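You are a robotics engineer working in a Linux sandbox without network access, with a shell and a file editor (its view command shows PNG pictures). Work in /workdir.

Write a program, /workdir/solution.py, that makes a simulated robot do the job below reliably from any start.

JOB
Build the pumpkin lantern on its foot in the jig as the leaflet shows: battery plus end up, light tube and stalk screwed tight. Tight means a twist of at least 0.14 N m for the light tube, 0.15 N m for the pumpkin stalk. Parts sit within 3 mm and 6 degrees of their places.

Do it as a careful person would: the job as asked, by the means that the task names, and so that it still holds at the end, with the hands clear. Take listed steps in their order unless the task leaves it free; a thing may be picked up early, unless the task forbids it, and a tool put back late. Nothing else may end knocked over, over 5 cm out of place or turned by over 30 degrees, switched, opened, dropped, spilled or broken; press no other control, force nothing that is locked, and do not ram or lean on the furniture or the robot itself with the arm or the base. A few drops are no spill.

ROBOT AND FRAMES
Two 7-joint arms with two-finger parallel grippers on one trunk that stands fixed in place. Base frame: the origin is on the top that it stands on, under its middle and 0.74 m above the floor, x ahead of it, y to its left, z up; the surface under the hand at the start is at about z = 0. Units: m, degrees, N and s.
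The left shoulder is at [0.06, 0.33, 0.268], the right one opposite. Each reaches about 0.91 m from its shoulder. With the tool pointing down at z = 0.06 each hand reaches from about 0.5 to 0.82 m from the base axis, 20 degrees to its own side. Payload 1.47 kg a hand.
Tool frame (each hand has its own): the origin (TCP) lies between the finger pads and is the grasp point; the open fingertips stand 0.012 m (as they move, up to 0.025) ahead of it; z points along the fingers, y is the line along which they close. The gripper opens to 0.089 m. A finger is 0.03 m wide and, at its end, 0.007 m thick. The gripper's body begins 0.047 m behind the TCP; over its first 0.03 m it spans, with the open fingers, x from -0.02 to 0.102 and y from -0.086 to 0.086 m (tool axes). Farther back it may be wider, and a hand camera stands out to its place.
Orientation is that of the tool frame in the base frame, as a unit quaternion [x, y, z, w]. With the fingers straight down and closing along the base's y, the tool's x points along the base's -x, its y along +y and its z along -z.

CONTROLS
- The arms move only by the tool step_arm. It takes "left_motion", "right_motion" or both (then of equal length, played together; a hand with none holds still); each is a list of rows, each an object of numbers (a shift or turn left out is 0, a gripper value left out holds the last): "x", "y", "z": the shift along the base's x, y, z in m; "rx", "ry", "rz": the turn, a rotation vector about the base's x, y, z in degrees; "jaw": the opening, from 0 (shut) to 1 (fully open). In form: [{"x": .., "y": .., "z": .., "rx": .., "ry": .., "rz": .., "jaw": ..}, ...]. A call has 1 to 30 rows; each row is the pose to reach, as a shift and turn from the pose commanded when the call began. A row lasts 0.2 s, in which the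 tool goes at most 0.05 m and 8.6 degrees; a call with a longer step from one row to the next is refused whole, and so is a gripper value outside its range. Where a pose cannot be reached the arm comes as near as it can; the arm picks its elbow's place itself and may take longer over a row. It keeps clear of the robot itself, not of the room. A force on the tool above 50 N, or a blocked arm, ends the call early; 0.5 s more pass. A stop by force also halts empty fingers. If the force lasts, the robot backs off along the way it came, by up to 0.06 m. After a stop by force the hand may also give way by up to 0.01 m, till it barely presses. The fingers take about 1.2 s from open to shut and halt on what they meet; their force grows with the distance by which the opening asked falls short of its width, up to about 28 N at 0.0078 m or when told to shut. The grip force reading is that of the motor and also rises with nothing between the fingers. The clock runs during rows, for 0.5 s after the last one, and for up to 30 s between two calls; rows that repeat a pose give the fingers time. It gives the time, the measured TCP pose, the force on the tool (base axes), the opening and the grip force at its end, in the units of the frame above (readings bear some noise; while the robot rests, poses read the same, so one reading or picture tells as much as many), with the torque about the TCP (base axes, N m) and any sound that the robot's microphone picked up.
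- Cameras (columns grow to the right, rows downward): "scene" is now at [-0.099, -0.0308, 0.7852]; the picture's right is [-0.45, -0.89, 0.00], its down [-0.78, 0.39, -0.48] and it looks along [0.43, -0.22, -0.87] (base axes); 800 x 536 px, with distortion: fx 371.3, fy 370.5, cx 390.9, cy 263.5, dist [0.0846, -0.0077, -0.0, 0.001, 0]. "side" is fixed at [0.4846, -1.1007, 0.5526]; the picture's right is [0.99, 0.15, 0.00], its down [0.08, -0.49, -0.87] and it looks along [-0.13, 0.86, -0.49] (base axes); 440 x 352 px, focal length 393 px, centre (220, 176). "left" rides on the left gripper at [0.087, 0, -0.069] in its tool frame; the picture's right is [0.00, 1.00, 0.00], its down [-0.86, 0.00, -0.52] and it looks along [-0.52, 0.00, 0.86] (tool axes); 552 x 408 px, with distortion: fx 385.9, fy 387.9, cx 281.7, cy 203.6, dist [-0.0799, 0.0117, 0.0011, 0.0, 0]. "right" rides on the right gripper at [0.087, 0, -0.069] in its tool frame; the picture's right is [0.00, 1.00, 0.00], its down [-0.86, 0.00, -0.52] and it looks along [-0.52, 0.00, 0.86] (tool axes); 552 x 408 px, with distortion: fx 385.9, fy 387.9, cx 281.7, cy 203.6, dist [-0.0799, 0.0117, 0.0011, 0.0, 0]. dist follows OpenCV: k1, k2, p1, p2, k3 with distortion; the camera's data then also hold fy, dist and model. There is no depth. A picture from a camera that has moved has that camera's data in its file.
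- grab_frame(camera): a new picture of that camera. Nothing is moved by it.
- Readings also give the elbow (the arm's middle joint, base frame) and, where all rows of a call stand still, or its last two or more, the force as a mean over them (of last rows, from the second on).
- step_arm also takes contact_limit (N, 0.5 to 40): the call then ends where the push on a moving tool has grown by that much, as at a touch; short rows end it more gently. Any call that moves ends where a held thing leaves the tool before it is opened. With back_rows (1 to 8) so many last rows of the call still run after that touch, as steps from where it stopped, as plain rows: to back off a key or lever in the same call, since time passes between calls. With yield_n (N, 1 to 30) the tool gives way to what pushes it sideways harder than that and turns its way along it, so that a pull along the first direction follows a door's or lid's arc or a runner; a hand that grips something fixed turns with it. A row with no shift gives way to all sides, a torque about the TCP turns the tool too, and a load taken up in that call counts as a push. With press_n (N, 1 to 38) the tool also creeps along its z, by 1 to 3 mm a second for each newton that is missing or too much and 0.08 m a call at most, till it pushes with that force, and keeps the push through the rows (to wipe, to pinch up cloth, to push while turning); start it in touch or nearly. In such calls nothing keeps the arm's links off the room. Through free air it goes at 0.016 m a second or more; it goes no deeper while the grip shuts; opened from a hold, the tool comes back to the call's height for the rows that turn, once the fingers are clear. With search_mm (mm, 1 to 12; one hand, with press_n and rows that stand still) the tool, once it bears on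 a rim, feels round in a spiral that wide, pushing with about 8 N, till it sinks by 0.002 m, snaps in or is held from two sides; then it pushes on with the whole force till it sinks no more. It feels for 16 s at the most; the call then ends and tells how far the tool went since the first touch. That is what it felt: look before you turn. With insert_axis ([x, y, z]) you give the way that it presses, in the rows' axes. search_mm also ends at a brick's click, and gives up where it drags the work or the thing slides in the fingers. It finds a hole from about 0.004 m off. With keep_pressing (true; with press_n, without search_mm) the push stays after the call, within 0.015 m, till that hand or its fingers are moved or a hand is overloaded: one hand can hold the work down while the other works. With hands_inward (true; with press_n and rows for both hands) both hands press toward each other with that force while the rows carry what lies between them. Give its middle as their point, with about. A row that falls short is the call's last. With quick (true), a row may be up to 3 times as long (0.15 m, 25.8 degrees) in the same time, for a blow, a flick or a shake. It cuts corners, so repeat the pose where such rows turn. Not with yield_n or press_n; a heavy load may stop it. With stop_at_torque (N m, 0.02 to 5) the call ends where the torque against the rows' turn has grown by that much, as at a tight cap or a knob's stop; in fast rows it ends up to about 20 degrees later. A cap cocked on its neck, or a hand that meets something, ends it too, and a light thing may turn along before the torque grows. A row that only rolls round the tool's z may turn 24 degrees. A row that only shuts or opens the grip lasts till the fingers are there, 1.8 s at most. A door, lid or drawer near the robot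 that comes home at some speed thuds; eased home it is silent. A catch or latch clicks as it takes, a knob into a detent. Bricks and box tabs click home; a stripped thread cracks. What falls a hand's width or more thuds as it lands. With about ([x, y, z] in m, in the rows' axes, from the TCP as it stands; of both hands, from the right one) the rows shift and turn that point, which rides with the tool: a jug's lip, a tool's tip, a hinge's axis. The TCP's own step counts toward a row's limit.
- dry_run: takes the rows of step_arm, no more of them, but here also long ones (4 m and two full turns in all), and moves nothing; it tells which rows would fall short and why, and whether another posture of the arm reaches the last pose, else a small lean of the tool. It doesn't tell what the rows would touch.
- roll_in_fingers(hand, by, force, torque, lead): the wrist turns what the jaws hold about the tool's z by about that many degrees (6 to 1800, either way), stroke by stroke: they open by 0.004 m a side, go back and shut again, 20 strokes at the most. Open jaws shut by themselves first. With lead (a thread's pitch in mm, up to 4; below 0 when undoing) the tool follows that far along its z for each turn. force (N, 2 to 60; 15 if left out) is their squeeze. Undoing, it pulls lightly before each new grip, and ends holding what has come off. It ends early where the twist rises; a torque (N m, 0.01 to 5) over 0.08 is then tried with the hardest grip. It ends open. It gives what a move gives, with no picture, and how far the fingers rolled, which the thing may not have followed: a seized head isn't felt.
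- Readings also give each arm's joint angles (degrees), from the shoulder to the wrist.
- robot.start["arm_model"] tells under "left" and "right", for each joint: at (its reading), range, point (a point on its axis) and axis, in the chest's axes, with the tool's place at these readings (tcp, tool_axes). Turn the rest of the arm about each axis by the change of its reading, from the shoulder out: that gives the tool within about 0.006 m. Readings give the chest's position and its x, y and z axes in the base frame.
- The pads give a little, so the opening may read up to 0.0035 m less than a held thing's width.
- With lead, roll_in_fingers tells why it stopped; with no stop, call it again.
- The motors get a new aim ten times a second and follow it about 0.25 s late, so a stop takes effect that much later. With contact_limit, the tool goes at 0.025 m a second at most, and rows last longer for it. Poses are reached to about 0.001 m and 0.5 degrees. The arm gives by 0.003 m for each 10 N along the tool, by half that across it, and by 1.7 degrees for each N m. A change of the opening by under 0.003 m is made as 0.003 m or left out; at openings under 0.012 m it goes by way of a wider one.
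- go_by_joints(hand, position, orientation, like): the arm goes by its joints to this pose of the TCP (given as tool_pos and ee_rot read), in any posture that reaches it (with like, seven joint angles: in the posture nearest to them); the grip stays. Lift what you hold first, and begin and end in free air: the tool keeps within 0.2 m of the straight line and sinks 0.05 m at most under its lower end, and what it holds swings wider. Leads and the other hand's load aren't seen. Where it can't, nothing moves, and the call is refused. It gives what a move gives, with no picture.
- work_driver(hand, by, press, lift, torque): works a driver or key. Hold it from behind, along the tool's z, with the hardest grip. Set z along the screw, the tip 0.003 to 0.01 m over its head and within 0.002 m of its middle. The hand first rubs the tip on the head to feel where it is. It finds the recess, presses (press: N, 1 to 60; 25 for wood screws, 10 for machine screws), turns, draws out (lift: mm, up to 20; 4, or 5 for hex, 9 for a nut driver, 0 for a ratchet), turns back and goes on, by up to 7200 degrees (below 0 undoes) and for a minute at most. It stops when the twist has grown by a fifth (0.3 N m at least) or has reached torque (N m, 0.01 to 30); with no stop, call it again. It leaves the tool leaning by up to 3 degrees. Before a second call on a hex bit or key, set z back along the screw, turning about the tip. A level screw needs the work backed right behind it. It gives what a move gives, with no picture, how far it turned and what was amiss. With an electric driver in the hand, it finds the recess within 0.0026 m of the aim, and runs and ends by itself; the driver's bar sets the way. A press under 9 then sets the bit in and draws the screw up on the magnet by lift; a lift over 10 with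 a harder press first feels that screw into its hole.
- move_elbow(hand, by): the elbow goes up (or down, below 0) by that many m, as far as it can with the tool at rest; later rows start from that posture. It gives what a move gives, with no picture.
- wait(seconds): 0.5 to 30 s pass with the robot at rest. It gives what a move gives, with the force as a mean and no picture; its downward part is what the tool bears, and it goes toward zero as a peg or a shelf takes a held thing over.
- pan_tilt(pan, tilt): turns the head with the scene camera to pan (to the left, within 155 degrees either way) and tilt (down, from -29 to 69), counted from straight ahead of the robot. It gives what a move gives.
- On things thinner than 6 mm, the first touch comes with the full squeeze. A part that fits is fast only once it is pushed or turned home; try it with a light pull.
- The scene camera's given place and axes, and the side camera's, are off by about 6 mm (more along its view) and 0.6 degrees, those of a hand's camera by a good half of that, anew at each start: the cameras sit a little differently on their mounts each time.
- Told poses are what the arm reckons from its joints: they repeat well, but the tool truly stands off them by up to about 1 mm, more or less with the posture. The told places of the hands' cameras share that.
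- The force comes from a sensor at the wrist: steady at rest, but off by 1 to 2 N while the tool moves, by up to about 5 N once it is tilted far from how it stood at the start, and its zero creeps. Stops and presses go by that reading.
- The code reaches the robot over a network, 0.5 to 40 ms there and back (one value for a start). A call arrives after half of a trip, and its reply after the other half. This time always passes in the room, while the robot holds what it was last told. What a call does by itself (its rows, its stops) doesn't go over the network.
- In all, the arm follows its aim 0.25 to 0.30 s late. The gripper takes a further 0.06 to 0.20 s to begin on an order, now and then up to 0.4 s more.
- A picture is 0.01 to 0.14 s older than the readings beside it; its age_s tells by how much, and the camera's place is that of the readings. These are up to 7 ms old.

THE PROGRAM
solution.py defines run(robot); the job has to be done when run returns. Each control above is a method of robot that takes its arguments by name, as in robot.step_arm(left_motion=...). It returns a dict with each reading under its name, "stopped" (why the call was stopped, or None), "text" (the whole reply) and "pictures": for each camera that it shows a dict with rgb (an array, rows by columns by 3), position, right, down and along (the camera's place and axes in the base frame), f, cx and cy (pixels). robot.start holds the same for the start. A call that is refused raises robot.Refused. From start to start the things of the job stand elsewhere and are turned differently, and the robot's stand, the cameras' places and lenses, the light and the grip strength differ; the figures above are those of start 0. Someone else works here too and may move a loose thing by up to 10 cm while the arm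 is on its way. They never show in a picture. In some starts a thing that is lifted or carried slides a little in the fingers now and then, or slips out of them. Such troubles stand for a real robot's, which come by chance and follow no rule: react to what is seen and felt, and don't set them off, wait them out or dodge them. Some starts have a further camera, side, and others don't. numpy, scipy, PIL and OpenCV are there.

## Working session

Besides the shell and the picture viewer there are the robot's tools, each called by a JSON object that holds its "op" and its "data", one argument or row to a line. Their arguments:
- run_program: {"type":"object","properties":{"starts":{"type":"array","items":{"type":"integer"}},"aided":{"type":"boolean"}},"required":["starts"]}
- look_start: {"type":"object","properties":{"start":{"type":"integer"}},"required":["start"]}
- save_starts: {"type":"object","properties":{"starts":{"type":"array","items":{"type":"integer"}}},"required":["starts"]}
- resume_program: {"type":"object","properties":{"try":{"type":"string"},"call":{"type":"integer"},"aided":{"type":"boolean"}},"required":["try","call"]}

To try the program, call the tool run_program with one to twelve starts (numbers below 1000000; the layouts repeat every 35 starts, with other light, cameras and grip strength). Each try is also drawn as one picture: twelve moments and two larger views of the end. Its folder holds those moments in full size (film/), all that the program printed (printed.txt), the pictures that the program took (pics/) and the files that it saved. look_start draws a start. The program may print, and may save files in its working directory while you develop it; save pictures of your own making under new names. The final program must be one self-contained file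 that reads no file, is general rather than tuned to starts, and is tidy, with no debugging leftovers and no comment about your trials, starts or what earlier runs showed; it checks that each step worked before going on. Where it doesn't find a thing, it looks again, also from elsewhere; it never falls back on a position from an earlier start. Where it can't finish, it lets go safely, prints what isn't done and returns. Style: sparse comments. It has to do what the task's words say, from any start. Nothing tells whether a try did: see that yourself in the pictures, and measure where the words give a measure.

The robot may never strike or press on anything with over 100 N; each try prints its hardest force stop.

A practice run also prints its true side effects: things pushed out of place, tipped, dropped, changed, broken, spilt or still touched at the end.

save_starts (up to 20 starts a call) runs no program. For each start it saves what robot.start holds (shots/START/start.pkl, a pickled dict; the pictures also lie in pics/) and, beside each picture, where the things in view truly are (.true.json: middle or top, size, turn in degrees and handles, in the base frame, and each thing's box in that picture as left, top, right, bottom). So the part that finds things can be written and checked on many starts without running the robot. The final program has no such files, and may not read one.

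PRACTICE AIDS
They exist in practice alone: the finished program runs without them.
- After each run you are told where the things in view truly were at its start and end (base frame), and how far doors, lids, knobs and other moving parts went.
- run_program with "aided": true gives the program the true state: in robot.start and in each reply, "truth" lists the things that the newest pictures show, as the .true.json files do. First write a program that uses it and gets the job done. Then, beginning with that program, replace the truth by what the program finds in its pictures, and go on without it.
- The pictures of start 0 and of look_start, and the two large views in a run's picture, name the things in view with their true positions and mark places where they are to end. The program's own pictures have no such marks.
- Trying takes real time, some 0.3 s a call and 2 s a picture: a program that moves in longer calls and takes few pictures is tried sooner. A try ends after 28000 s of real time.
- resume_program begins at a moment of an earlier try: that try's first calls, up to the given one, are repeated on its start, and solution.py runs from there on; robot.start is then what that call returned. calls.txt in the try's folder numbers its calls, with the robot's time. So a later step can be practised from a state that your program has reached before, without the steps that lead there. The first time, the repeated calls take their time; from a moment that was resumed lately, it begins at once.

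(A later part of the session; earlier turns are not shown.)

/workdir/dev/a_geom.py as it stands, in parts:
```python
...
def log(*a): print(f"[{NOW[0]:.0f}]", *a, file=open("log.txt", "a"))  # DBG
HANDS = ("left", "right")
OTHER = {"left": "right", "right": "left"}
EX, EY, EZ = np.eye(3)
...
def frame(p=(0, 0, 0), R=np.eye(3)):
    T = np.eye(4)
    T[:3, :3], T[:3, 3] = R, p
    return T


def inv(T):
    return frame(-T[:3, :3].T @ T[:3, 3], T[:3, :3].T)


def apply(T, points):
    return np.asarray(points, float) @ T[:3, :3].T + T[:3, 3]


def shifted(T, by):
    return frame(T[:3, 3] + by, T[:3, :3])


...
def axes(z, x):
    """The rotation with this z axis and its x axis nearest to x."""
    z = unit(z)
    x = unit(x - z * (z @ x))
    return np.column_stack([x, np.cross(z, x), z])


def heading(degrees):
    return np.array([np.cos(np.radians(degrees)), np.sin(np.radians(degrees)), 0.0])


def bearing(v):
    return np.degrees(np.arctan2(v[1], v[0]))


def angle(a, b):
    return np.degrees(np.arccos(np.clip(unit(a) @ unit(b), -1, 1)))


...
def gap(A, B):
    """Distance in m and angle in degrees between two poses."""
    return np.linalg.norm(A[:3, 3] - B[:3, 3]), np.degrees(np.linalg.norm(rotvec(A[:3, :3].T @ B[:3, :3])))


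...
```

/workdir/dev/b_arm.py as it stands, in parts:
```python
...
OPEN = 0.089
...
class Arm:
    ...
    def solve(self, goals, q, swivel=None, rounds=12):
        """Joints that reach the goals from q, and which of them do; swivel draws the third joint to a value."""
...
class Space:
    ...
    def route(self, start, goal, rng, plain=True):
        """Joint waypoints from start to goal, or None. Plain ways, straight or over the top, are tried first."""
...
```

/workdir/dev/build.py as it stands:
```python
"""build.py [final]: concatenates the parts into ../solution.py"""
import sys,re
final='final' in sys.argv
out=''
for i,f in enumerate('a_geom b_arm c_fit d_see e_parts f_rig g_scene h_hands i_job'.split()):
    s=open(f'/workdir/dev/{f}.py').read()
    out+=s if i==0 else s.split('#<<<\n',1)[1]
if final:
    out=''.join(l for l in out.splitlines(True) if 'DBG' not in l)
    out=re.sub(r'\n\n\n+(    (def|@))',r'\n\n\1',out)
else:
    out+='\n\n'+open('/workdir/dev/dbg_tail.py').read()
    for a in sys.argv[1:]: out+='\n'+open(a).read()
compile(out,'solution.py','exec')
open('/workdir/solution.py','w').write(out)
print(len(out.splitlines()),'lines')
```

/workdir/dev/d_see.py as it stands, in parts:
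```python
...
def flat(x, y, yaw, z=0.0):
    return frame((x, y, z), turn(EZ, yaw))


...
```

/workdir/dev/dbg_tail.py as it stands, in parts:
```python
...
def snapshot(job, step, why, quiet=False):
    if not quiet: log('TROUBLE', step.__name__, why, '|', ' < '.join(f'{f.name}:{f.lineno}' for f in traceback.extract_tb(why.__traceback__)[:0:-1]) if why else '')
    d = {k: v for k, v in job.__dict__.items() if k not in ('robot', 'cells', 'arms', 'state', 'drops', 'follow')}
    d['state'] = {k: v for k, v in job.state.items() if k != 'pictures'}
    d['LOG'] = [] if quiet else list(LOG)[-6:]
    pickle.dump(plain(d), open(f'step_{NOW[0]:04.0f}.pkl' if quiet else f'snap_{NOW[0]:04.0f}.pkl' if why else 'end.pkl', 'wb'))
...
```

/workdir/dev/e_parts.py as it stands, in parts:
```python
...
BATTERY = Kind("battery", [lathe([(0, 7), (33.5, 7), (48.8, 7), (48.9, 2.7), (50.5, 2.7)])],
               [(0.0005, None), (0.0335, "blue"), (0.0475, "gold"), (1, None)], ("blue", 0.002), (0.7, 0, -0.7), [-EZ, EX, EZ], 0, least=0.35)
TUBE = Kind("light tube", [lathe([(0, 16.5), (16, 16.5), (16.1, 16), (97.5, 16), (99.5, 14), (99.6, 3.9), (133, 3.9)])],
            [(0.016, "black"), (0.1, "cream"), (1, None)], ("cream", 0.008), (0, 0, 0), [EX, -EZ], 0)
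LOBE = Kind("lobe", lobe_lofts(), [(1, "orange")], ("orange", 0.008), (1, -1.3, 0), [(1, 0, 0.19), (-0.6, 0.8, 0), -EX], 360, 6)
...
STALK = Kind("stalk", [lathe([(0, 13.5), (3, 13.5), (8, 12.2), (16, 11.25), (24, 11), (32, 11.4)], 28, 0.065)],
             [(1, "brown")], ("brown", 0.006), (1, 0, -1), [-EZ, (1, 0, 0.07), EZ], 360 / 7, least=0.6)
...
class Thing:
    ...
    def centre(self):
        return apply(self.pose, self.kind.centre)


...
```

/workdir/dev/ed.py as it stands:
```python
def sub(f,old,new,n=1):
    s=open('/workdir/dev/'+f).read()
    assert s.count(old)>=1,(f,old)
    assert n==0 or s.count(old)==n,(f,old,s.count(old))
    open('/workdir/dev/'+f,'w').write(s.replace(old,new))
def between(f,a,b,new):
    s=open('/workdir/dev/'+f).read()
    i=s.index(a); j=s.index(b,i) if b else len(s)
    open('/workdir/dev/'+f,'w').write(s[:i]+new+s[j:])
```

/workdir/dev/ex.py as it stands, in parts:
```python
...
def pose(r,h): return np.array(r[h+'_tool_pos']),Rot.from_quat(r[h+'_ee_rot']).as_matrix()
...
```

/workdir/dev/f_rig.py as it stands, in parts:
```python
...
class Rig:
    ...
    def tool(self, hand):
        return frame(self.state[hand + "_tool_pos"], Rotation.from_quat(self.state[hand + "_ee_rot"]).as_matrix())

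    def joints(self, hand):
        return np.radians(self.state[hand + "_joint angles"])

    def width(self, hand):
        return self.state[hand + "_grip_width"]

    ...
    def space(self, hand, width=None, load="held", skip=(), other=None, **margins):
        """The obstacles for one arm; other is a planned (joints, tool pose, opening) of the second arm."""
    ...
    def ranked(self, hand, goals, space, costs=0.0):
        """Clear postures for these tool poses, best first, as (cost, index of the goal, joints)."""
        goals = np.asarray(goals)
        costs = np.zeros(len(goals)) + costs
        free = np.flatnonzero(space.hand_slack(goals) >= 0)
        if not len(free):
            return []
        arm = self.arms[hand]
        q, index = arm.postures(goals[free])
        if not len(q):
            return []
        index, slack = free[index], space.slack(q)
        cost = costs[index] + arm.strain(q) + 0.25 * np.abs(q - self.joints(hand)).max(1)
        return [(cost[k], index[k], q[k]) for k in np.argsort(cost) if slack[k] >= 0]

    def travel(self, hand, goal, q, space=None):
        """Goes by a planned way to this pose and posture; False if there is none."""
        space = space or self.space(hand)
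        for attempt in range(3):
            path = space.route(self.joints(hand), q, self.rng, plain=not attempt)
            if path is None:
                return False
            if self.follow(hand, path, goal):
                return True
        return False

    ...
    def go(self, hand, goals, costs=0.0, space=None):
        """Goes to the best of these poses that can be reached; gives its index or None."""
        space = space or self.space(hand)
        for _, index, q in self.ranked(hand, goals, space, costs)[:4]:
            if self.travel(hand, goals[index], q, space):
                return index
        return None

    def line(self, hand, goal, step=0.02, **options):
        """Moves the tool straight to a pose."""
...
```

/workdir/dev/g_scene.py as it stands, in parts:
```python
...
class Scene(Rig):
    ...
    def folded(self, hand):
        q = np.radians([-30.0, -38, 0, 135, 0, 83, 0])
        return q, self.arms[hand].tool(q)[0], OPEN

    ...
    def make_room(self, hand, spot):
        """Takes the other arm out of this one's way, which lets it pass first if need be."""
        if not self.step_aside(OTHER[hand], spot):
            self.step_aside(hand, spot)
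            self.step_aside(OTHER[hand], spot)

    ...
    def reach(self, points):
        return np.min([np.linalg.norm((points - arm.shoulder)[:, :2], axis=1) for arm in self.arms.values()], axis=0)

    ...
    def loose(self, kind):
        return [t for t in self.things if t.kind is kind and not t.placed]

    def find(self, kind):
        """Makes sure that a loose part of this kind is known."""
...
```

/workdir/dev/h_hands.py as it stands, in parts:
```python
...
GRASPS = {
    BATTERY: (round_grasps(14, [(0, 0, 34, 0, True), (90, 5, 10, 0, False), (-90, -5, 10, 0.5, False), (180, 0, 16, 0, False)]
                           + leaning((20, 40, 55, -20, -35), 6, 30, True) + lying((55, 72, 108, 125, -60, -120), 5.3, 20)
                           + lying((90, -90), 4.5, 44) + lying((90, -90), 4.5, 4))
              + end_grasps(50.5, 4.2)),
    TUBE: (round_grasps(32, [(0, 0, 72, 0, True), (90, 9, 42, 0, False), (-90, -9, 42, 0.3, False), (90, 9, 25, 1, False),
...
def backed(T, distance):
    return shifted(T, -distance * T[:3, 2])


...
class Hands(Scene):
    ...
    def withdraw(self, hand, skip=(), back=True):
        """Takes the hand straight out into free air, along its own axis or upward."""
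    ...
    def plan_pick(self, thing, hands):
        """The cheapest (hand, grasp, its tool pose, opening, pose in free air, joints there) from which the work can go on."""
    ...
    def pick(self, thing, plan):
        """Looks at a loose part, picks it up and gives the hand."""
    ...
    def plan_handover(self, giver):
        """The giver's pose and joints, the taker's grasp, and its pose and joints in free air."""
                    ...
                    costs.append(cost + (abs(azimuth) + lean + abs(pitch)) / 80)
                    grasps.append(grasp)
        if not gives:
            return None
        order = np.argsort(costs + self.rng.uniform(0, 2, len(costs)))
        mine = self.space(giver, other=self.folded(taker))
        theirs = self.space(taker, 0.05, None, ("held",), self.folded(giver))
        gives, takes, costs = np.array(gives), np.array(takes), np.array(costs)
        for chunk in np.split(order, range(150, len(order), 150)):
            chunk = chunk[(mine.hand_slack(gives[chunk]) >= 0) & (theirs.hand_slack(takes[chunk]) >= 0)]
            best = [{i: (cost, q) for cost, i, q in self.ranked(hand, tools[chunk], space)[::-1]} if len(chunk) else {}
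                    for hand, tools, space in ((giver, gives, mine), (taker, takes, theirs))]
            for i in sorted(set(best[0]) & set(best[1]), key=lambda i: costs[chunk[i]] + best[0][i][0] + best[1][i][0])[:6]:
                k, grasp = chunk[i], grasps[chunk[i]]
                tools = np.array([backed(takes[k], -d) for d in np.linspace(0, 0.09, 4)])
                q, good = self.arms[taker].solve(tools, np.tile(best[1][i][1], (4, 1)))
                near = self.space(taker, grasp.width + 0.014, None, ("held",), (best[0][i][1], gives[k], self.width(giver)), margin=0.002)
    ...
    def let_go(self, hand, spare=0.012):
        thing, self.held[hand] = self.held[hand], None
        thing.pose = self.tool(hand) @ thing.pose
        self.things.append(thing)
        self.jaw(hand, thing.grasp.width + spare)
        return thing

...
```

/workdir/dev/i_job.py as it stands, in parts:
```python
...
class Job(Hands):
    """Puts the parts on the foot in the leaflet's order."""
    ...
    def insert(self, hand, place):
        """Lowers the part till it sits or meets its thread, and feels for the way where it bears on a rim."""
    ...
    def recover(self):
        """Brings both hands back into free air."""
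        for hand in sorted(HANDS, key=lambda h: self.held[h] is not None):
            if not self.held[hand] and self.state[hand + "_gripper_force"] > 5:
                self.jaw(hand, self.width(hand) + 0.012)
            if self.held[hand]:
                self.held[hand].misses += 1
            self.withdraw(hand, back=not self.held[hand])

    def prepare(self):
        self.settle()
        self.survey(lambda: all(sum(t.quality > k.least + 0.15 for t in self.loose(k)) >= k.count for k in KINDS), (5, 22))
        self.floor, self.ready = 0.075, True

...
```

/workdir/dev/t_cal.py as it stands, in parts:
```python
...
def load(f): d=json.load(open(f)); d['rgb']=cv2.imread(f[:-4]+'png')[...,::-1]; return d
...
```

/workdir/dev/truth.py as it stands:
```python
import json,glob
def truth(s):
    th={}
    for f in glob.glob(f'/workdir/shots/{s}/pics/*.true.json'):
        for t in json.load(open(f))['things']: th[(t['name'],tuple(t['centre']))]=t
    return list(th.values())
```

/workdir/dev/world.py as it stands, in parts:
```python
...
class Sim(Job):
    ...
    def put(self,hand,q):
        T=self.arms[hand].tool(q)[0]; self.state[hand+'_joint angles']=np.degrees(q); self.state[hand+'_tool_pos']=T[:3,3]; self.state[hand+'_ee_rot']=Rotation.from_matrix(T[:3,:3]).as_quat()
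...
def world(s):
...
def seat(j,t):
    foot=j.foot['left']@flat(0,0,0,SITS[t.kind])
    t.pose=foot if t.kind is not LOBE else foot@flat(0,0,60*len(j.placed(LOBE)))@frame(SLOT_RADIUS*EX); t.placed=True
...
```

View /tmp/a.png

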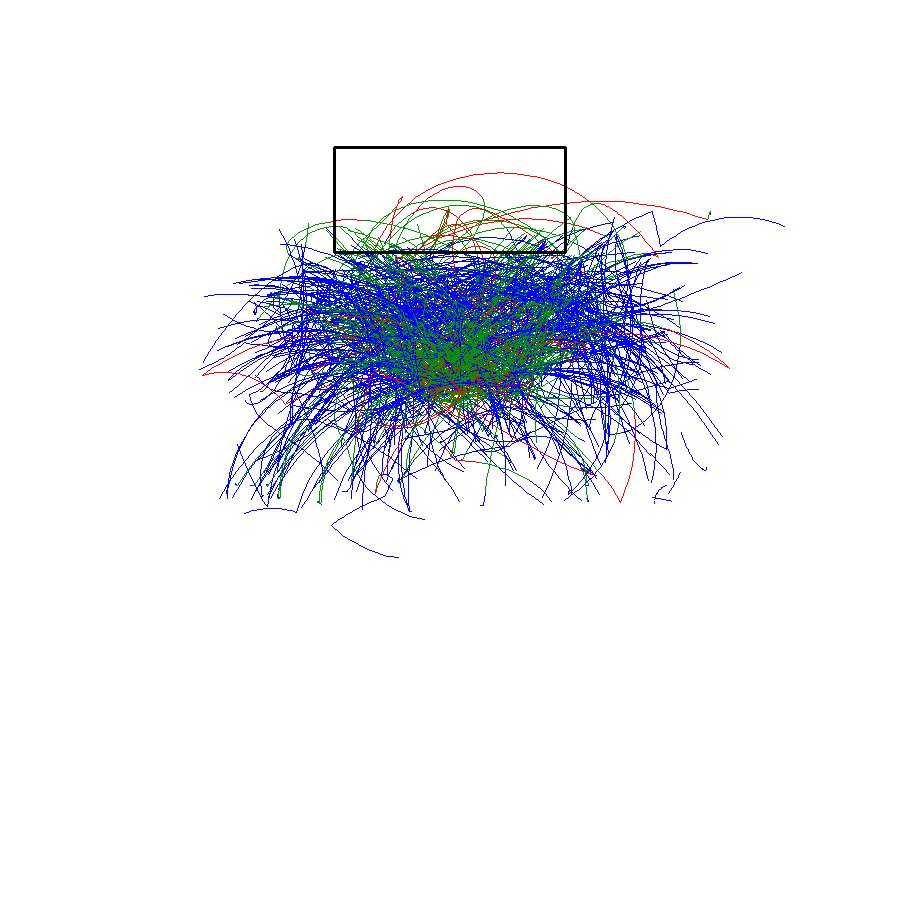

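```bash
cd /workdir/dev; cat > t_ho.py <<'E'
from world import *
import sys
res=[]
def expo(j,h,q0,path):
    st=[q0,*path]; P=j.arms[h].tool(np.vstack([np.linspace(a,b,20) for a,b in zip(st,st[1:])]))[:,:3,3]; L=apply(inv(j.leaflet),P)
    dl=np.linalg.norm(np.diff(P,axis=0),axis=1)
    return dl@(1+40*np.maximum(np.hypot(L[1:,0]/1.5,L[1:,1]+0.32)-0.2,0)+10*np.maximum(L[1:,2]-0.22,0)), dl.sum()
for s in range(int(sys.argv[1]),35,2):
    j=world(s); j.rng=np.random.default_rng(s)
    for kind in (BATTERY,TUBE,LOBE,LOBE,LOBE,STALK):
        cands=[t for t in j.things if t.kind is kind and not t.placed]
        t=cands[j.rng.integers(len(cands))]
        plan=j.plan_pick(t,HANDS)
        if plan and not plan[1].final:
            h,g,T,op,above,q=plan
            j.make_room(h,t.centre()); j.put(h,q); j.state[h+'_grip_width']=g.width
            j.things.remove(t); t.pose=inv(g.pose); t.grasp=g; j.held[h]=t
            t0=time.time(); p=j.plan_handover(h); dt=time.time()-t0
            if p:
                path=j.space(h,other=j.folded(OTHER[h])).route(q,p[1],j.rng)
                e=expo(j,h,q,path) if path else (np.nan,np.nan)
                print(s,kind.name,h,np.round(e,2),round(dt,1),np.degrees(p[1]).round(),flush=True); res.append((*e,dt))
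            else: print(s,kind.name,'no plan')
            j.held[h]=None; j.things.append(t); j.state[h+'_grip_width']=OPEN
        seat(j,t)
print('MEAN',len(res),np.nanmean(res,0),np.nanpercentile(res,90,axis=0))
E
export OMP_NUM_THREADS=1 OPENBLAS_NUM_THREADS=1; (timeout 560 python3 t_ho.py 0 > /tmp/h0.txt 2>&1 &  timeout 560 python3 t_ho.py 1 > /tmp/h1.txt 2>&1; wait); cat /tmp/h0.txt /tmp/h1.txt | cut -c1-130
```

```text
0 light tube right [0.68 0.68] 1.2 [ 52.  29.  -0. 163. -18. -81.  -4.]
0 lobe right [0.4 0.4] 0.8 [  43.   -0.    0.  144.   76.   28. -114.]
0 lobe right [0.42 0.41] 1.0 [ 37.  -6.   0. 148.  80.  35.  60.]
0 lobe right [0.23 0.23] 0.7 [  43.   -0.    0.  144.   76.   28. -114.]
0 stalk no plan
2 light tube no plan
2 lobe right [0.63 0.54] 1.0 [  43.   17.    0.  122.   68.   30. -105.]
2 lobe left [0.68 0.17] 1.0 [ -11.    6.    0.  139.   60.   68. -143.]
2 lobe right [0.51 0.5 ] 1.2 [ 78. -23.  -1. 159. -21.  27.  44.]
4 light tube right [8.13 1.46] 1.7 [ 20.  43.  -2. 117. -79. -66.  22.]
4 lobe right [0.1 0.1] 1.3 [ 29.  -1.  -0. 135.  28.  39. -82.]
4 lobe right [0.18 0.18] 1.2 [  21.    4.    0.  139.   72.   44. -127.]
4 lobe right [0.27 0.27] 1.3 [  21.    4.    0.  139.   72.   44. -127.]
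6 light tube right [0.54 0.47] 1.4 [  31.   18.    0.  116.   60.   53. -120.]
6 lobe left [1.   0.71] 0.7 [ 15. -17.   0. 159.  50.  55.  49.]
6 lobe right [3.02 0.65] 0.7 [ 15.  35.  -0. 119. -89. -61.  29.]
6 lobe right [2.16 0.9 ] 0.8 [ 15.  39.  -1. 120. -84. -67.  23.]
8 light tube no plan
8 lobe left [0.57 0.24] 0.7 [ 59.  23.   0. 164.   9. -77.   1.]
8 lobe left [3.07 0.8 ] 1.0 [ 15.  39.  -1. 120. -84. -67.  23.]
8 lobe left [0.13 0.13] 0.9 [  16.   15.    0.  123.   55.   60. -130.]
10 light tube no plan
10 lobe right [0.54 0.46] 0.6 [ 29.  -1.  -0. 135.  28.  39. -82.]
10 lobe left [0.38 0.38] 0.7 [  9.  24.  -3. 161. -82. -72.  -5.]
10 lobe left [0.19 0.19] 0.9 [  19.   14.    0.  124.   50.   55. -125.]
12 lobe right [0.88 0.26] 0.7 [ 18. -12.  -1. 136.  24.  53. -87.]
12 lobe left [0.57 0.57] 0.8 [  9.  17.  -2. 161. -84. -64.   2.]
12 lobe right [1.48 0.43] 0.9 [ 28. -41.   2. 168.  26.  45. -78.]
12 stalk no plan
14 light tube right [0.52 0.36] 1.2 [  31.   18.    0.  116.   60.   53. -120.]
14 lobe left [0.79 0.48] 0.6 [  17.  -24.   -3.  156.   50.   51. -110.]
14 lobe right [0.38 0.26] 0.8 [  37.  -19.   -7.  152.   55.   39. -103.]
14 lobe right [8.48 1.56] 0.7 [ 15.  39.  -1. 120. -84. -67.  23.]
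16 light tube no plan
16 lobe right [0.64 0.36] 0.7 [  19.  -13.   -9.  158.   65.   48. -131.]
16 lobe left [0.73 0.66] 0.7 [ 121.  -26.  -44.  165. -108.   36.  120.]
16 lobe left [0.1 0.1] 0.8 [  19.    7.    0.  122.   46.   61. -118.]
18 light tube right [0.55 0.16] 1.6 [ 27.   4.   0. 136.  72.  41.  60.]
18 lobe right [0.63 0.16] 1.2 [ 29.   7.   0. 124.  19.  49. -94.]
18 lobe right [1.24 0.15] 1.2 [ 13. -26.  -1. 157.  18.  47. -91.]
18 lobe left [0.57 0.57] 0.7 [ 22.  -2.   0. 139.  60.  44.  67.]
20 light tube left [0.5  0.33] 0.9 [23. 30.  0. 95. 56. 86. 52.]
20 lobe left [0.57 0.37] 0.6 [  24.   13.    0.  134.   99.   60. -145.]
20 lobe left [0.94 0.62] 0.7 [  25.   14.    0.  116.   55.   60. -118.]
20 lobe left [0.57 0.55] 0.8 [  43.   -0.    0.  144.   76.   28. -114.]
22 light tube right [1.85 0.72] 1.5 [ 52.  29.  -0. 104.  72.  28. -99.]
22 lobe left [0.32 0.17] 0.7 [  -6.    1.    0.  142.   56.   59. -135.]
22 lobe right [1.01 0.63] 0.9 [  33.   19.    0.  127.  103.   51. -144.]
22 lobe left [0.74 0.66] 1.0 [  -6.  -13.   -1.  157.   55.   58. -137.]
24 light tube right [1.32 0.67] 1.3 [ 58.  30.   0. 156.   8. -76.   1.]
24 lobe right [4.23 0.96] 0.7 [ 22.  21.  -0. 143. -54. -41. -22.]
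24 lobe right [0.76 0.61] 0.7 [ 11.  12.   0. 121.  58.  72.  49.]
24 lobe right [0.33 0.25] 0.8 [  27.   11.    0.  133.   95.   54. -139.]
26 light tube right [0.38 0.19] 1.8 [  27.    4.    0.  136.   72.   41. -120.]
26 lobe left [0.61 0.56] 1.1 [ 21.   4.   0. 139.  72.  44.  53.]
26 lobe right [0.49 0.4 ] 1.2 [  21.    4.    0.  139.   72.   44. -127.]
26 lobe right [0.28 0.08] 1.1 [  -0.  -17.   -0.  159.   34.   74. -151.]
28 light tube right [0.17 0.17] 1.1 [ 35.  -8.  -0. 149.  78.  36.  59.]
28 lobe left [3.12 0.81] 0.6 [ 15.  39.  -1. 120. -84. -67.  23.]
28 lobe left [1.23 0.86] 0.8 [  18.   42.   -1.  111. -101.  -74.   27.]
30 light tube no plan
30 lobe right [0.25 0.25] 1.0 [ 73. -26.  -2. 163.  -4.  23.   4.]
30 lobe right [0.25 0.25] 0.9 [ 73. -26.  -2. 163.  -4.  23.   4.]
30 lobe right [0.44 0.44] 0.9 [ 52.   6.   0. 129.  24.  32. -57.]
32 light tube right [0.56 0.56] 0.8 [  22.   13.    0.  124.   57.   58. -125.]
32 lobe left [0.48 0.29] 0.4 [  27.  -14.    0.  152.   96.   34. -126.]
32 lobe right [0.39 0.39] 0.5 [  16.   15.    0.  123.   55.   60. -130.]
32 lobe left [1.22 0.46] 0.5 [ 10. -38.   2. 167.  27.  43. -77.]
34 light tube right [0.92 0.59] 0.8 [  35.    8.   -0.  144.  112.   57. -153.]
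34 lobe right [2.33 0.75] 0.5 [ 15.  39.  -1. 120. -84. -67.  23.]
34 lobe right [3.4  0.76] 0.5 [ 37.  29.  -2. 126. -66. -58.  25.]
34 lobe left [1.31 0.51] 0.4 [  22.  -19.   -1.  160.   42.   62. -137.]
MEAN 65 [1.11 0.47 0.91] [2.74 0.78 1.3 ]
1 light tube right [0.18 0.11] 1.0 [  10.  -10.   -0.  157.   74.   54. -139.]
1 lobe left [0.72 0.57] 0.8 [ 24.  13.   0. 134.  99.  60.  35.]
1 lobe right [0.26 0.17] 0.7 [  19.  -13.   -9.  158.   65.   48. -131.]
1 lobe left [0.53 0.46] 0.9 [ 19. -32.  -0. 171.  86.  59.  46.]
3 light tube right [0.56 0.48] 1.1 [ 31.  13.   0. 115.  55.  58.  68.]
3 lobe right [0.6  0.55] 0.7 [ 23.  14.   0. 132.  81.  72.  36.]
3 lobe right [1.91 0.69] 1.0 [ 15.  39.  -1. 120. -84. -67.  23.]
3 lobe right [0.16 0.15] 0.8 [  29.   19.    0.  118.   53.   51. -119.]
5 light tube no plan
5 lobe right [1.16 0.61] 0.7 [ 15.  39.  -1. 120. -84. -67.  23.]
5 lobe right [0.58 0.52] 0.8 [  29.   19.    0.  118.   53.   51. -119.]
5 lobe right [0.57 0.55] 0.9 [  26.  -18.   -0.  153.   66.   44. -114.]
7 light tube no plan
7 lobe left [0.35 0.32] 0.8 [ 26.  20.   0. 118.  59.  55.  55.]
7 lobe right [0.56 0.41] 0.7 [  19.  -13.   -9.  158.   65.   48. -131.]
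7 lobe left [0.47 0.47] 1.1 [  26.   20.    0.  118.   59.   55. -125.]
9 light tube left [0.27 0.27] 1.6 [  20.  -15.   -0.  156.   69.   45. -124.]
9 lobe right [0.19 0.19] 1.1 [  21.    4.    0.  139.   72.   44. -127.]
9 lobe right [0.58 0.37] 1.4 [  24.    4.    0.  138.   65.   39. -119.]
9 lobe right [0.44 0.43] 1.5 [  15.    7.    0.  139.   80.   53. -138.]
11 light tube left [0.61 0.41] 1.5 [ -11.   -1.   -1.  140.   50.   64. -134.]
11 lobe left [0.83 0.67] 1.2 [  9. -26.  -1. 157.  26.  49. -99.]
11 lobe left [0.54 0.24] 1.4 [-23.  10.   0. 134.  51.  74.  34.]
11 lobe left [0.21 0.21] 1.1 [  -0.  -17.   -0.  159.   34.   74. -151.]
11 stalk no plan
13 light tube right [5.34 1.12] 1.6 [ 63.   6.   0. 130.  19.  28. -42.]
13 lobe right [0.77 0.52] 1.0 [ 41.  17.   0. 123.  80.  33.  63.]
13 lobe left [0.35 0.18] 1.2 [  -6.  -13.   -1.  157.   55.   58. -137.]
13 lobe right [0.78 0.5 ] 0.8 [ 23.   5.   0. 136.  90.  57.  44.]
15 light tube no plan
15 lobe right [0.71 0.65] 1.1 [ 60.  -2.   0. 139.  22.  27. -48.]
15 lobe right [0.2 0.2] 1.0 [ 71. -26.   0. 163.  -1.  23.   3.]
15 lobe left [0.32 0.17] 0.7 [ -11.    6.    0.  139.   60.   67. -143.]
17 light tube right [11.81  1.55] 1.1 [ 22.  45.  -1. 111. -97. -72.  25.]
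17 lobe right [0.46 0.46] 0.7 [  16.   15.    0.  123.   55.   60. -130.]
17 lobe left [0.61 0.1 ] 0.6 [ 32. -27.  -2. 160.  14.  37. -50.]
17 lobe left [0.61 0.29] 0.7 [ 24. -22.  -1. 155.  27.  42. -87.]
19 light tube right [3.65 0.71] 1.2 [ 19.  34.  -1. 117. -84. -64.  31.]
19 lobe right [0.84 0.51] 0.6 [  16.   15.    0.  123.   55.   60. -130.]
19 lobe left [0.26 0.26] 0.6 [  15.   -1.   -0.  152.   75.   75. -150.]
19 lobe right [0.22 0.22] 0.6 [  16.   15.    0.  123.   55.   60. -130.]
21 light tube right [0.58 0.53] 0.8 [ 46. -20.   0. 162.  85.  29.  62.]
21 lobe right [2.29 0.83] 0.6 [  18.   43.   -1.  111. -101.  -74.   27.]
21 lobe right [9.51 1.53] 0.6 [ 15.  35.  -0. 119. -89. -61.  29.]
21 lobe right [15.23  1.99] 0.6 [  18.   43.   -1.  111. -101.  -74.   27.]
23 light tube no plan
23 lobe left [0.46 0.45] 0.8 [  29.   19.    0.  118.   53.   51. -119.]
23 lobe right [0.35 0.16] 0.7 [  20.  -15.   -5.  158.   60.   43. -123.]
23 lobe left [0.52 0.52] 0.8 [  9.  24.  -3. 161. -82. -72.  -5.]
25 light tube right [0.21 0.18] 1.0 [  27.  -24.   -8.  154.   57.   49. -109.]
25 lobe left [0.41 0.37] 0.7 [  41.    9.    0.  138.  116.   52. -149.]
25 lobe left [0.4  0.39] 0.6 [  12.   19.    0.  122.   61.   68. -138.]
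25 lobe left [0.62 0.53] 0.7 [  19.   25.    0.  116.   76.   75. -139.]
27 light tube left [0.39 0.39] 0.9 [ 15.  19.   0. 122.  66.  70.  42.]
27 lobe left [0.38 0.38] 0.7 [  16.   15.    0.  123.   55.   60. -130.]
27 lobe right [0.75 0.18] 0.8 [ 19.  -6.  -0. 140.  28.  43. -92.]
27 lobe right [1.79 0.49] 0.8 [  20.  -14.   -5.  158.   60.   43. -123.]
29 light tube right [0.23 0.14] 1.1 [  24.   -8.    0.  150.   84.   31. -120.]
29 lobe left [0.77 0.5 ] 0.5 [ 15.  39.  -1. 120. -84. -67.  23.]
29 lobe left [0.38 0.33] 0.7 [  29.   19.    0.  118.   53.   51. -119.]
29 lobe right [0.7  0.48] 0.5 [  17.   -9.    0.  155.   85.   35. -127.]
31 light tube no plan
31 lobe right [0.54 0.45] 1.1 [ 73. -26.  -2. 163.  -4.  23.   4.]
31 lobe right [0.66 0.62] 1.1 [ 41.  17.   0. 123.  80.  33.  63.]
31 lobe right [0.32 0.32] 1.1 [ 52.   6.   0. 129.  24.  32. -57.]
33 light tube no plan
33 lobe left [0.87 0.63] 0.6 [  25.   -4.   -0.  151.  114.   45. -146.]
33 lobe right [0.77 0.4 ] 0.6 [ 34.   4.  -0. 118.  24.  55. -90.]
33 lobe left [2.41 0.86] 0.5 [  4.  37.  -1. 123. -94. -71.  21.]
MEAN 62 [1.3  0.48 0.89] [2.25 0.71 1.2 ]
```

```bash
cd /workdir/dev; cp f_rig.py ../bak/f_rig_v1.py; cp h_hands.py ../bak/h_hands_v1b.py; python3 - <<'E'
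from ed import sub
sub('f_rig.py','''.max(1)
        return [(cost[k], index[k], q[k])''','''.max(1)
        if self.held[hand]:
            # A part that slips on a wide swing may land out of reach.
            way = arm.tool(np.linspace(self.joints(hand), q, 5).reshape(-1, 7))[:, :3, 3].reshape(5, -1, 3)
            cost += 15 * np.maximum(np.linalg.norm(way - np.linspace(way[0], way[-1], 5), axis=2).max(0) - 0.08, 0)
        return [(cost[k], index[k], q[k])''')
sub('h_hands.py','range(150, len(order), 150)','range(400, len(order), 400)')
E
export OMP_NUM_THREADS=1 OPENBLAS_NUM_THREADS=1; (timeout 560 python3 t_ho.py 0 > /tmp/k0.txt 2>&1 &  timeout 560 python3 t_ho.py 1 > /tmp/k1.txt 2>&1; wait); cat /tmp/k0.txt /tmp/k1.txt | grep "MEAN\|no plan" | paste -s;  cat /tmp/k0.txt /tmp/k1.txt | python3 -c "
import sys,re
for l in sys.stdin:
    m=re.search(r'\[ *([\d.]+|nan) ',l)
    if m and not float(m[1])<1.3: print(l.rstrip())
"
```

```text
0 stalk no plan	2 light tube no plan	8 light tube no plan	10 light tube no plan	12 stalk no plan	16 light tube no plan	30 light tube no plan	MEAN 65 [0.66 0.39 1.49] [1.2  0.56 2.25]	5 light tube no plan	7 light tube no plan	11 stalk no plan	15 light tube no plan	23 light tube no plan	31 light tube no plan	33 light tube no plan	MEAN 62 [0.67 0.39 1.36] [0.9  0.58 2.19]
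6 lobe left [3.87 1.26] 1.5 [ 13. -24.  -0. 156.  51.  52.  69.]
6 lobe right [1.73 0.68] 1.1 [  26.   20.    0.  118.   59.   55. -125.]
12 lobe left [2.24 0.56] 1.2 [ 68.  21.   0. 151.  20. -56.  -3.]
12 lobe right [1.48 0.43] 1.2 [ 28. -41.   2. 168.  26.  45. -78.]
18 lobe right [1.46 0.26] 1.6 [  24.    4.    0.  138.   65.   39. -119.]
24 lobe right [2.74 0.68] 0.8 [  24.   13.    0.  134.   99.   60. -145.]
34 lobe left [1.39 0.54] 0.9 [ 26. -26.  -1. 148.  15.  54. -74.]
13 light tube right [5.04 0.95] 2.2 [  37.   11.    0.  128.   75.   35. -115.]
17 light tube right [4.21 0.82] 1.6 [  22.   13.    0.  124.   57.   58. -125.]
17 lobe right [1.44 0.57] 1.0 [  16.   15.    0.  123.   55.   60. -130.]
21 lobe right [1.64 0.57] 1.0 [  19.   14.    0.  124.   50.   55. -125.]
27 lobe right [1.79 0.49] 1.5 [  20.  -14.   -5.  158.   60.   43. -123.]
```

```bash
cd /workdir/dev; sed -e 's/for s in range(int(sys.argv\[1\]),35,2)/for s in (6,13,17,24,12)/' -e 's/; res.append((\*e,dt))/; res.append((*e,dt)); e[0]>2 and print(len(path), np.degrees(q).round(), [np.degrees(w).round() for w in path], apply(inv(j.leaflet),j.arms[h].tool(np.vstack([np.linspace(a,b,4) for a,b in zip([q,*path],path)]))[:,:3,3]).round(2).tolist(), [round(expo(j,h,q,j.space(h,other=j.folded(OTHER[h])).route(q,p[1],j.rng,False))[0],1) for _ in range(6)])/' t_ho.py > /tmp/t_ho2.py; cp /tmp/t_ho2.py t_ho2.py; python3 t_ho2.py | grep -A1 "\[[2-9]\.[0-9]* " | cut -c1-700; rm t_ho2.py
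```

```text
6 lobe left [3.87 1.26] 1.5 [ 13. -24.  -0. 156.  51.  52.  69.]
3 [ 92.   8.  -0. 130.   1.  42. -29.] [array([ 36., -16., -11., 149.,  21.,  51.,  38.]), array([ 30., -40.,  -4., 129.,  32.,  33.,  99.]), array([ 13., -24.,  -0., 156.,  51.,  52.,  69.])] [[-0.16, -0.53, 0.11], [-0.12, -0.38, 0.12], [-0.13, -0.24, 0.13], [-0.17, -0.14, 0.14], [-0.17, -0.14, 0.14], [-0.1, -0.1, 0.26], [-0.07, -0.08, 0.4], [-0.08, -0.07, 0.55], [-0.08, -0.07, 0.55], [-0.08, -0.07, 0.41], [-0.11, -0.08, 0.28], [-0.16, -0.12, 0.18]] [np.float64(0.5), np.float64(0.5), np.float64(1.4), np.float64(1.0), np.float64(0.7), np.float64(1.3)]
--
13 light tube right [5.04 0.95] 2.2 [  37.   11.    0.  128.   75.   35. -115.]
3 [-12.  20.   1. 112.  -0.  48.  99.] [array([-12.,  11.,   1.,  91.,  -0.,  78.,  99.]), array([ 39.,  -6.,  -4., 118.,  48.,  50., -82.]), array([  37.,   11.,    0.,  128.,   75.,   35., -115.])] [[0.41, -0.03, 0.11], [0.41, -0.02, 0.17], [0.41, -0.02, 0.24], [0.41, -0.03, 0.31], [0.41, -0.03, 0.31], [0.21, -0.03, 0.31], [0.04, -0.1, 0.33], [-0.08, -0.2, 0.34], [-0.08, -0.2, 0.34], [-0.09, -0.19, 0.28], [-0.09, -0.19, 0.21], [-0.08, -0.2, 0.14]] [np.float64(1.6), np.float64(13.9), np.float64(5.2), np.float64(5.7), np.float64(3.2), np.float64(6.7)]
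--
17 light tube right [4.21 0.82] 1.9 [  22.   13.    0.  124.   57.   58. -125.]
3 [ 2. 54.  0. 56. -0. 70. 76.] [array([  2.,  59.,  -0.,  16.,   0., 104.,  76.]), array([  23.,   -1.,   -3.,  109.,   46.,   77., -103.]), array([  22.,   13.,    0.,  124.,   57.,   58., -125.])] [[0.31, -0.05, 0.11], [0.32, -0.04, 0.17], [0.31, -0.05, 0.24], [0.3, -0.06, 0.29], [0.3, -0.06, 0.29], [0.16, -0.03, 0.33], [0.02, -0.05, 0.35], [-0.1, -0.11, 0.34], [-0.1, -0.11, 0.34], [-0.1, -0.1, 0.28], [-0.1, -0.1, 0.21], [-0.1, -0.11, 0.14]] [np.float64(3.2), np.float64(6.6), np.float64(3.4), np.float64(16.8), np.float64(1.6), np.float64(1.4)]
--
24 lobe right [2.74 0.68] 1.4 [  24.   13.    0.  134.   99.   60. -145.]
3 [   9.   47.    1.   68.  -12.   61. -106.] [array([   9.,   45.,    1.,   52.,  -11.,   79., -109.]), array([  24.,   -3.,   -0.,  133.,   89.,   59., -126.]), array([  24.,   13.,    0.,  134.,   99.,   60., -145.])] [[0.33, -0.09, 0.11], [0.33, -0.09, 0.15], [0.33, -0.09, 0.19], [0.33, -0.09, 0.23], [0.33, -0.09, 0.23], [0.14, -0.06, 0.23], [-0.01, -0.07, 0.26], [-0.08, -0.11, 0.27], [-0.08, -0.11, 0.27], [-0.08, -0.1, 0.24], [-0.08, -0.1, 0.2], [-0.08, -0.11, 0.15]] [np.float64(4.2), np.float64(1.2), np.float64(3.6), np.float64(6.2), np.float64(11.5), np.float64(12.9)]
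--
12 lobe left [2.24 0.56] 0.9 [ 68.  21.   0. 151.  20. -56.  -3.]
3 [ 18.  13.   0. 123.   1.  43. 152.] [array([ 47.,  -1.,  -6., 132.,  -1.,  16.,  84.]), array([ 70.,  -3.,   3., 150.,  38., -35., -22.]), array([ 68.,  21.,   0., 151.,  20., -56.,  -3.])] [[-0.01, -0.19, 0.11], [0.04, -0.14, 0.14], [0.1, -0.1, 0.18], [0.17, -0.07, 0.23], [0.17, -0.07, 0.23], [0.26, -0.06, 0.24], [0.31, -0.07, 0.26], [0.34, -0.1, 0.27], [0.34, -0.1, 0.27], [0.33, -0.1, 0.24], [0.33, -0.1, 0.2], [0.34, -0.1, 0.15]] [np.float64(1.0), np.float64(3.7), np.float64(3.6), np.float64(5.3), np.float64(1.6), np.float64(7.7)]
--
MEAN 19 [1.4  0.49 1.45] [3.94 0.85 1.93]
```

```bash
cd /workdir/dev; python3 - <<'E'
from ed import sub
sub('f_rig.py','''    def travel(self, hand, goal, q, space=None):
        """Goes by a planned way to this pose and posture; False if there is none."""
        space = space or self.space(hand)
        for attempt in range(3):
            path = space.route(self.joints(hand), q, self.rng, plain=not attempt)
''','''    def route(self, hand, q, space, plain):
        """Joint waypoints to this posture, or None. With a part in the hand, a detour stays as near to the foot as it can."""
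        def exposure(path):
            steps = np.vstack([np.linspace(a, b, 12) for a, b in zip([here, *path], path)])
            way = self.arms[hand].tool(steps)[:, :3, 3]
            out = np.linalg.norm(way[1:] - self.solids["foot"].mean(0), axis=1)
            return np.linalg.norm(np.diff(way, axis=0), axis=1) @ (1 + 40 * np.maximum(out - 0.3, 0))

        here = self.joints(hand)
        path = space.route(here, q, self.rng, plain)
        for _ in range(6):
            if path and len(path) > 1 and self.held[hand] and exposure(path) > 1.5:
                path = min(path, space.route(here, q, self.rng, False) or path, key=exposure)
        return path

    def travel(self, hand, goal, q, space=None):
        """Goes by a planned way to this pose and posture; False if there is none."""
        space = space or self.space(hand)
        for attempt in range(3):
            path = self.route(hand, q, space, not attempt)
''')
s=open('t_ho.py').read()
s=s.replace("path=j.space(h,other=j.folded(OTHER[h])).route(q,p[1],j.rng)","t0=time.time(); path=j.route(h,p[1],j.space(h,other=j.folded(OTHER[h])),True); dt=time.time()-t0")
open('t_ho.py','w').write(s)
E
export OMP_NUM_THREADS=1 OPENBLAS_NUM_THREADS=1; (timeout 560 python3 t_ho.py 0 > /tmp/k0.txt 2>&1 &  timeout 560 python3 t_ho.py 1 > /tmp/k1.txt 2>&1; wait); cat /tmp/k0.txt /tmp/k1.txt | grep "MEAN\|Error" | paste -s;  cat /tmp/k0.txt /tmp/k1.txt | python3 -c "
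import sys,re
for l in sys.stdin:
    m=re.search(r'\[ *([\d.]+|nan) ',l)
    if m and not float(m[1])<1.3: print(l.rstrip())
"
```

```text
MEAN 65 [0.53 0.37 0.34] [0.81 0.56 0.68]	MEAN 62 [0.56 0.38 0.36] [0.9  0.57 0.6 ]
18 lobe right [1.46 0.26] 0.1 [  24.    4.    0.  138.   65.   39. -119.]
34 lobe left [1.35 0.41] 0.2 [ 26. -26.  -1. 148.  15.  54. -74.]
13 light tube right [1.57 0.57] 1.1 [  37.   11.    0.  128.   75.   35. -115.]
17 light tube right [1.43 0.62] 6.5 [  22.   13.    0.  124.   57.   58. -125.]
17 lobe left [1.38 0.37] 0.1 [ 27. -20.  -1. 154.  18.  42. -77.]
21 lobe right [1.64 0.57] 0.9 [  19.   14.    0.  124.   50.   55. -125.]
27 lobe right [1.79 0.49] 0.3 [  20.  -14.   -5.  158.   60.   43. -123.]
```

```bash
cd /workdir/dev; cat > /tmp/t9.py <<'E'
import sys; sys.path.insert(0,'/workdir/dev')
from world import *
j=world(29)
t=[t for t in j.things if t.kind is TUBE][0]
for o,a in (([0.703,-0.144,0.018],162),([0.69,-0.15,0.018],140),([0.68,-0.14,0.018],126),([0.70,-0.12,0.018],135)):
    t.pose=frame(o,axes(heading(a),-EZ))
    p=j.plan_pick(t,HANDS)
    if not p: print('none'); continue
    h,g,T,op,above,q=p
    L=apply(inv(j.leaflet)@t.pose,TUBE.points); side=np.sign((inv(j.leaflet)@T)[0,3]); depth=np.max(0.225-side*L[:,0],initial=0,where=abs(L[:,1])<0.095)
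    D=shifted(T,side*depth*j.leaflet[:3,0])
    print(h,g.cost,angle(g.pose[:3,2],-EZ),g.pose[:3,3],T[:3,3],T[:3,2],above[:3,3],'depth',depth,(inv(j.leaflet)@T)[:3,3],j.arms[h].solve(D[None],q[None])[1])
E
python3 /tmp/t9.py
```

```text
none
none
none
none
```

```bash
cd /workdir/dev; cat > /tmp/t9.py <<'E'
import sys; sys.path.insert(0,'/workdir/dev')
from world import *
rng=np.random.default_rng(0); full=GRASPS[TUBE]; n=[0,0,0]
for s in (29,0,3,5,8,11,14,20,26,31):
    j=world(s); j.things=[t for t in j.things if t.kind is TUBE]; t=j.things[0]
    for k in range(4):
        side=(1,-1)[k%2]; out=rng.uniform(0.03,0.09); a=rng.uniform(-40,40)
        t.pose=j.leaflet@frame([side*(0.21+out),rng.uniform(-0.03,0.03),0.018],axes(-side*heading(a),-EZ))
        r=[]
        for gs in ([g for g in full if g.cost!=8.0],full):
            GRASPS[TUBE]=gs; p=j.plan_pick(t,HANDS); r.append(p and (p[0],p[1].cost,round(angle(p[2][:3,2],-EZ))))
        n[0]+=1; n[1]+=bool(r[0]); n[2]+=bool(r[1])
        print(s,side,round(out,3),round(a),t.pose[:3,3].round(3),round(bearing(t.pose[:3,2])),r,flush=True)
print(n)
E
timeout 570 python3 /tmp/t9.py
```

```text
29 1 0.068 -18 [ 0.45 -0.2   0.02] 36 [None, ('right', 8.0, 45)]
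29 -1 0.031 25 [0.79 0.19 0.02] -101 [None, None]
29 1 0.066 18 [ 0.47 -0.22  0.02] 72 [('left', 1, 20), ('left', 1, 20)]
29 -1 0.086 25 [0.78 0.26 0.02] -101 [('left', 1, 0), ('left', 1, 0)]
0 1 0.081 -37 [ 0.83 -0.18  0.02] 94 [None, None]
0 -1 0.041 29 [0.47 0.22 0.02] -20 [None, ('right', 8.0, 30)]
0 1 0.048 -6 [ 0.78 -0.19  0.02] 125 [None, None]
0 -1 0.037 14 [0.47 0.22 0.02] -35 [None, None]
3 1 0.067 -9 [ 0.81 -0.14  0.02] 125 [None, None]
3 -1 0.089 15 [0.39 0.26 0.02] -31 [('right', 1, 30), ('right', 1, 30)]
3 1 0.071 -9 [ 0.77 -0.17  0.02] 125 [None, None]
3 -1 0.073 2 [0.39 0.24 0.02] -44 [('right', 1, 30), ('right', 1, 30)]
5 1 0.059 31 [ 0.85 -0.16  0.02] 169 [None, None]
5 -1 0.051 6 [0.43 0.17 0.02] -36 [('right', 1, 30), ('right', 1, 30)]
5 1 0.066 -13 [ 0.83 -0.19  0.02] 125 [None, None]
5 -1 0.083 -22 [0.42 0.2  0.02] -64 [('left', 1, 30), ('left', 1, 30)]
8 1 0.035 27 [ 0.52 -0.16  0.02] 74 [None, None]
8 -1 0.044 30 [0.83 0.24 0.02] -103 [None, None]
8 1 0.05 -28 [ 0.49 -0.15  0.02] 19 [('left', 1, 30), ('left', 1, 30)]
8 -1 0.078 -22 [0.85 0.26 0.02] -155 [('left', 0, 20), ('left', 0, 20)]
11 1 0.054 -24 [ 0.59 -0.25  0.02] 69 [('right', 1, 30), ('right', 1, 30)]
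11 -1 0.065 -16 [0.6  0.29 0.02] -103 [('left', 1, 30), ('left', 1, 30)]
11 1 0.042 35 [ 0.61 -0.24  0.02] 128 [None, None]
11 -1 0.036 10 [0.62 0.26 0.02] -77 [('left', 1, 30), ('left', 8.0, 30)]
14 1 0.056 36 [ 0.79 -0.17  0.02] 168 [('right', 1, 20), ('right', 1, 20)]
14 -1 0.056 10 [0.45 0.25 0.02] -38 [None, None]
14 1 0.087 -3 [ 0.82 -0.18  0.02] 129 [None, None]
14 -1 0.06 2 [0.44 0.24 0.02] -46 [None, None]
20 1 0.055 19 [ 0.39 -0.24  0.02] 60 [('right', 1, 30), ('right', 1, 30)]
20 -1 0.086 -31 [0.82 0.12 0.02] -170 [('left', 0.3, 20), ('left', 0.3, 20)]
20 1 0.086 37 [ 0.34 -0.23  0.02] 78 [('right', 1, 0), ('right', 1, 0)]
20 -1 0.082 38 [0.82 0.11 0.02] -101 [None, None]
26 1 0.039 38 [ 0.64 -0.05  0.02] 128 [None, None]
26 -1 0.079 -2 [0.6  0.49 0.02] -92 [('left', 1, 30), ('left', 1, 30)]
26 1 0.078 34 [ 0.6  -0.09  0.02] 124 [('right', 0, 20), ('right', 0, 20)]
26 -1 0.062 -5 [0.65 0.47 0.02] -95 [None, None]
31 1 0.032 19 [ 0.64 -0.36  0.02] 108 [None, None]
31 -1 0.032 18 [0.61 0.13 0.02] -73 [None, ('left', 8.0, 30)]
31 1 0.075 1 [ 0.66 -0.4   0.02] 90 [None, None]
31 -1 0.034 27 [0.61 0.13 0.02] -64 [None, ('left', 8.0, 30)]
[40, 17, 21]
```

```bash
cd /workdir/dev; cat > /tmp/t9.py <<'E'
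import sys; sys.path.insert(0,'/workdir/dev')
from world import *
j=world(19); print(j.leaflet)
t=[t for t in j.things if t.kind is TUBE][0]
for o,a in (([0.703,-0.144,0.018],162),([0.69,-0.15,0.018],140),([0.68,-0.14,0.018],126),([0.70,-0.12,0.018],135)):
    t.pose=frame(o,axes(heading(a),-EZ))
    p=j.plan_pick(t,HANDS)
    if not p: print('none'); continue
    h,g,T,op,above,q=p
    L=apply(inv(j.leaflet)@t.pose,TUBE.points); side=np.sign((inv(j.leaflet)@T)[0,3]); depth=np.max(0.225-side*L[:,0],initial=0,where=abs(L[:,1])<0.095)
    D=shifted(T,side*depth*j.leaflet[:3,0])
    print(h,g.cost,angle(g.pose[:3,2],-EZ),g.pose[:3,3],T[:3,3],T[:3,2],above[:3,3],'depth',depth,(inv(j.leaflet)@T)[:3,3],j.arms[h].solve(D[None],q[None])[1])
E
python3 /tmp/t9.py
```

```text
[[ 0.59  0.81  0.    0.56]
 [-0.81  0.59  0.    0.06]
 [ 0.    0.    1.    0.  ]
 [ 0.    0.    0.    1.  ]]
none
none
right 8.0 119.99999999999999 [0.02 0.   0.  ] [ 0.68 -0.14  0.04] [-0.29  0.4  -0.87] [ 0.69 -0.15  0.15] depth 0.12448680034532883 [ 0.23 -0.02  0.04] [False]
none
```

```bash
cd /workdir/dev; ls ../runs | grep start3021; cat > /tmp/r.py <<'E'
def run(robot):
    st = dict(pickle.load(open('/workdir/shots/11/start.pkl', 'rb'))); st.update(robot.start)
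    st['pictures'] = {h: robot.grab_frame(camera=h)['pictures'][h] for h in HANDS}
    class W:
        start = st
        def __getattr__(s, k): return getattr(robot, k)
    job = Job(W()); job.prepare()
    for k in range(4):
        if job.attempt(job.add, BATTERY): break
        job.attempt(job.recover)
    job.snapshot(None, None, True)
    job.find(TUBE); thing = job.loose(TUBE)[0]
    saved = GRASPS[TUBE]; GRASPS[TUBE] = [g for g in saved if g.cost == 8.0 and 0.3 < g.pose[2, 2] < 0.6 or g.cost == 1 and 0.3 < g.pose[2, 2] and g.pose[2, 3] < 0.04]
    for k in range(5):
        if any(job.held.values()): break
        job.attempt(lambda: (job.find(TUBE), job.pick(job.loose(TUBE)[0], job.plan_pick(job.loose(TUBE)[0], ['right']))))
    GRASPS[TUBE] = saved
    hand = next(h for h in HANDS if job.held[h]); thing = job.held[hand]
    base = job.leaflet @ frame([0.255, -0.02, 0.022], axes(-heading(-8), -EZ)); way = -job.leaflet[:3, 0]
    pose = min((base @ flat(0, 0, a) for a in range(0, 360, 5)), key=lambda T: (T @ inv(thing.pose))[2, 2])
    goal = pose @ inv(thing.pose); out = shifted(goal, -0.1 * way)
    log('stage', hand, goal)
    job.make_room(hand, out[:3, 3])
    if job.go(hand, [shifted(out, z * EZ) for z in (0.08, 0.1, 0.12)], 0) is None: return print('no way')
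    job.line(hand, out, 0.01); log(job.line(hand, goal, 0.005, contact_limit=4)['stopped'], gap(job.tool(hand), goal))
    job.line(hand, shifted(job.tool(hand), -0.008 * EZ), 0.003, contact_limit=2.5)
    job.let_go(hand); job.line(hand, backed(job.tool(hand), 0.06)); job.withdraw(hand, (thing,))
    job.things.remove(thing); job.lost = TUBE, thing.centre()
    job.snapshot(None, None, True)
    for k in range(5):
        if job.attempt(job.add, TUBE): break
        job.failures += 1; job.attempt(job.recover)
E
python3 build.py /tmp/r.py; head -3 ../runs/*_start3021/calls.txt
```

```text
064_start3021
2612 lines
1 0.1 s grab_frame
2 1.2 s wait
3 1.3 s grab_frame
```

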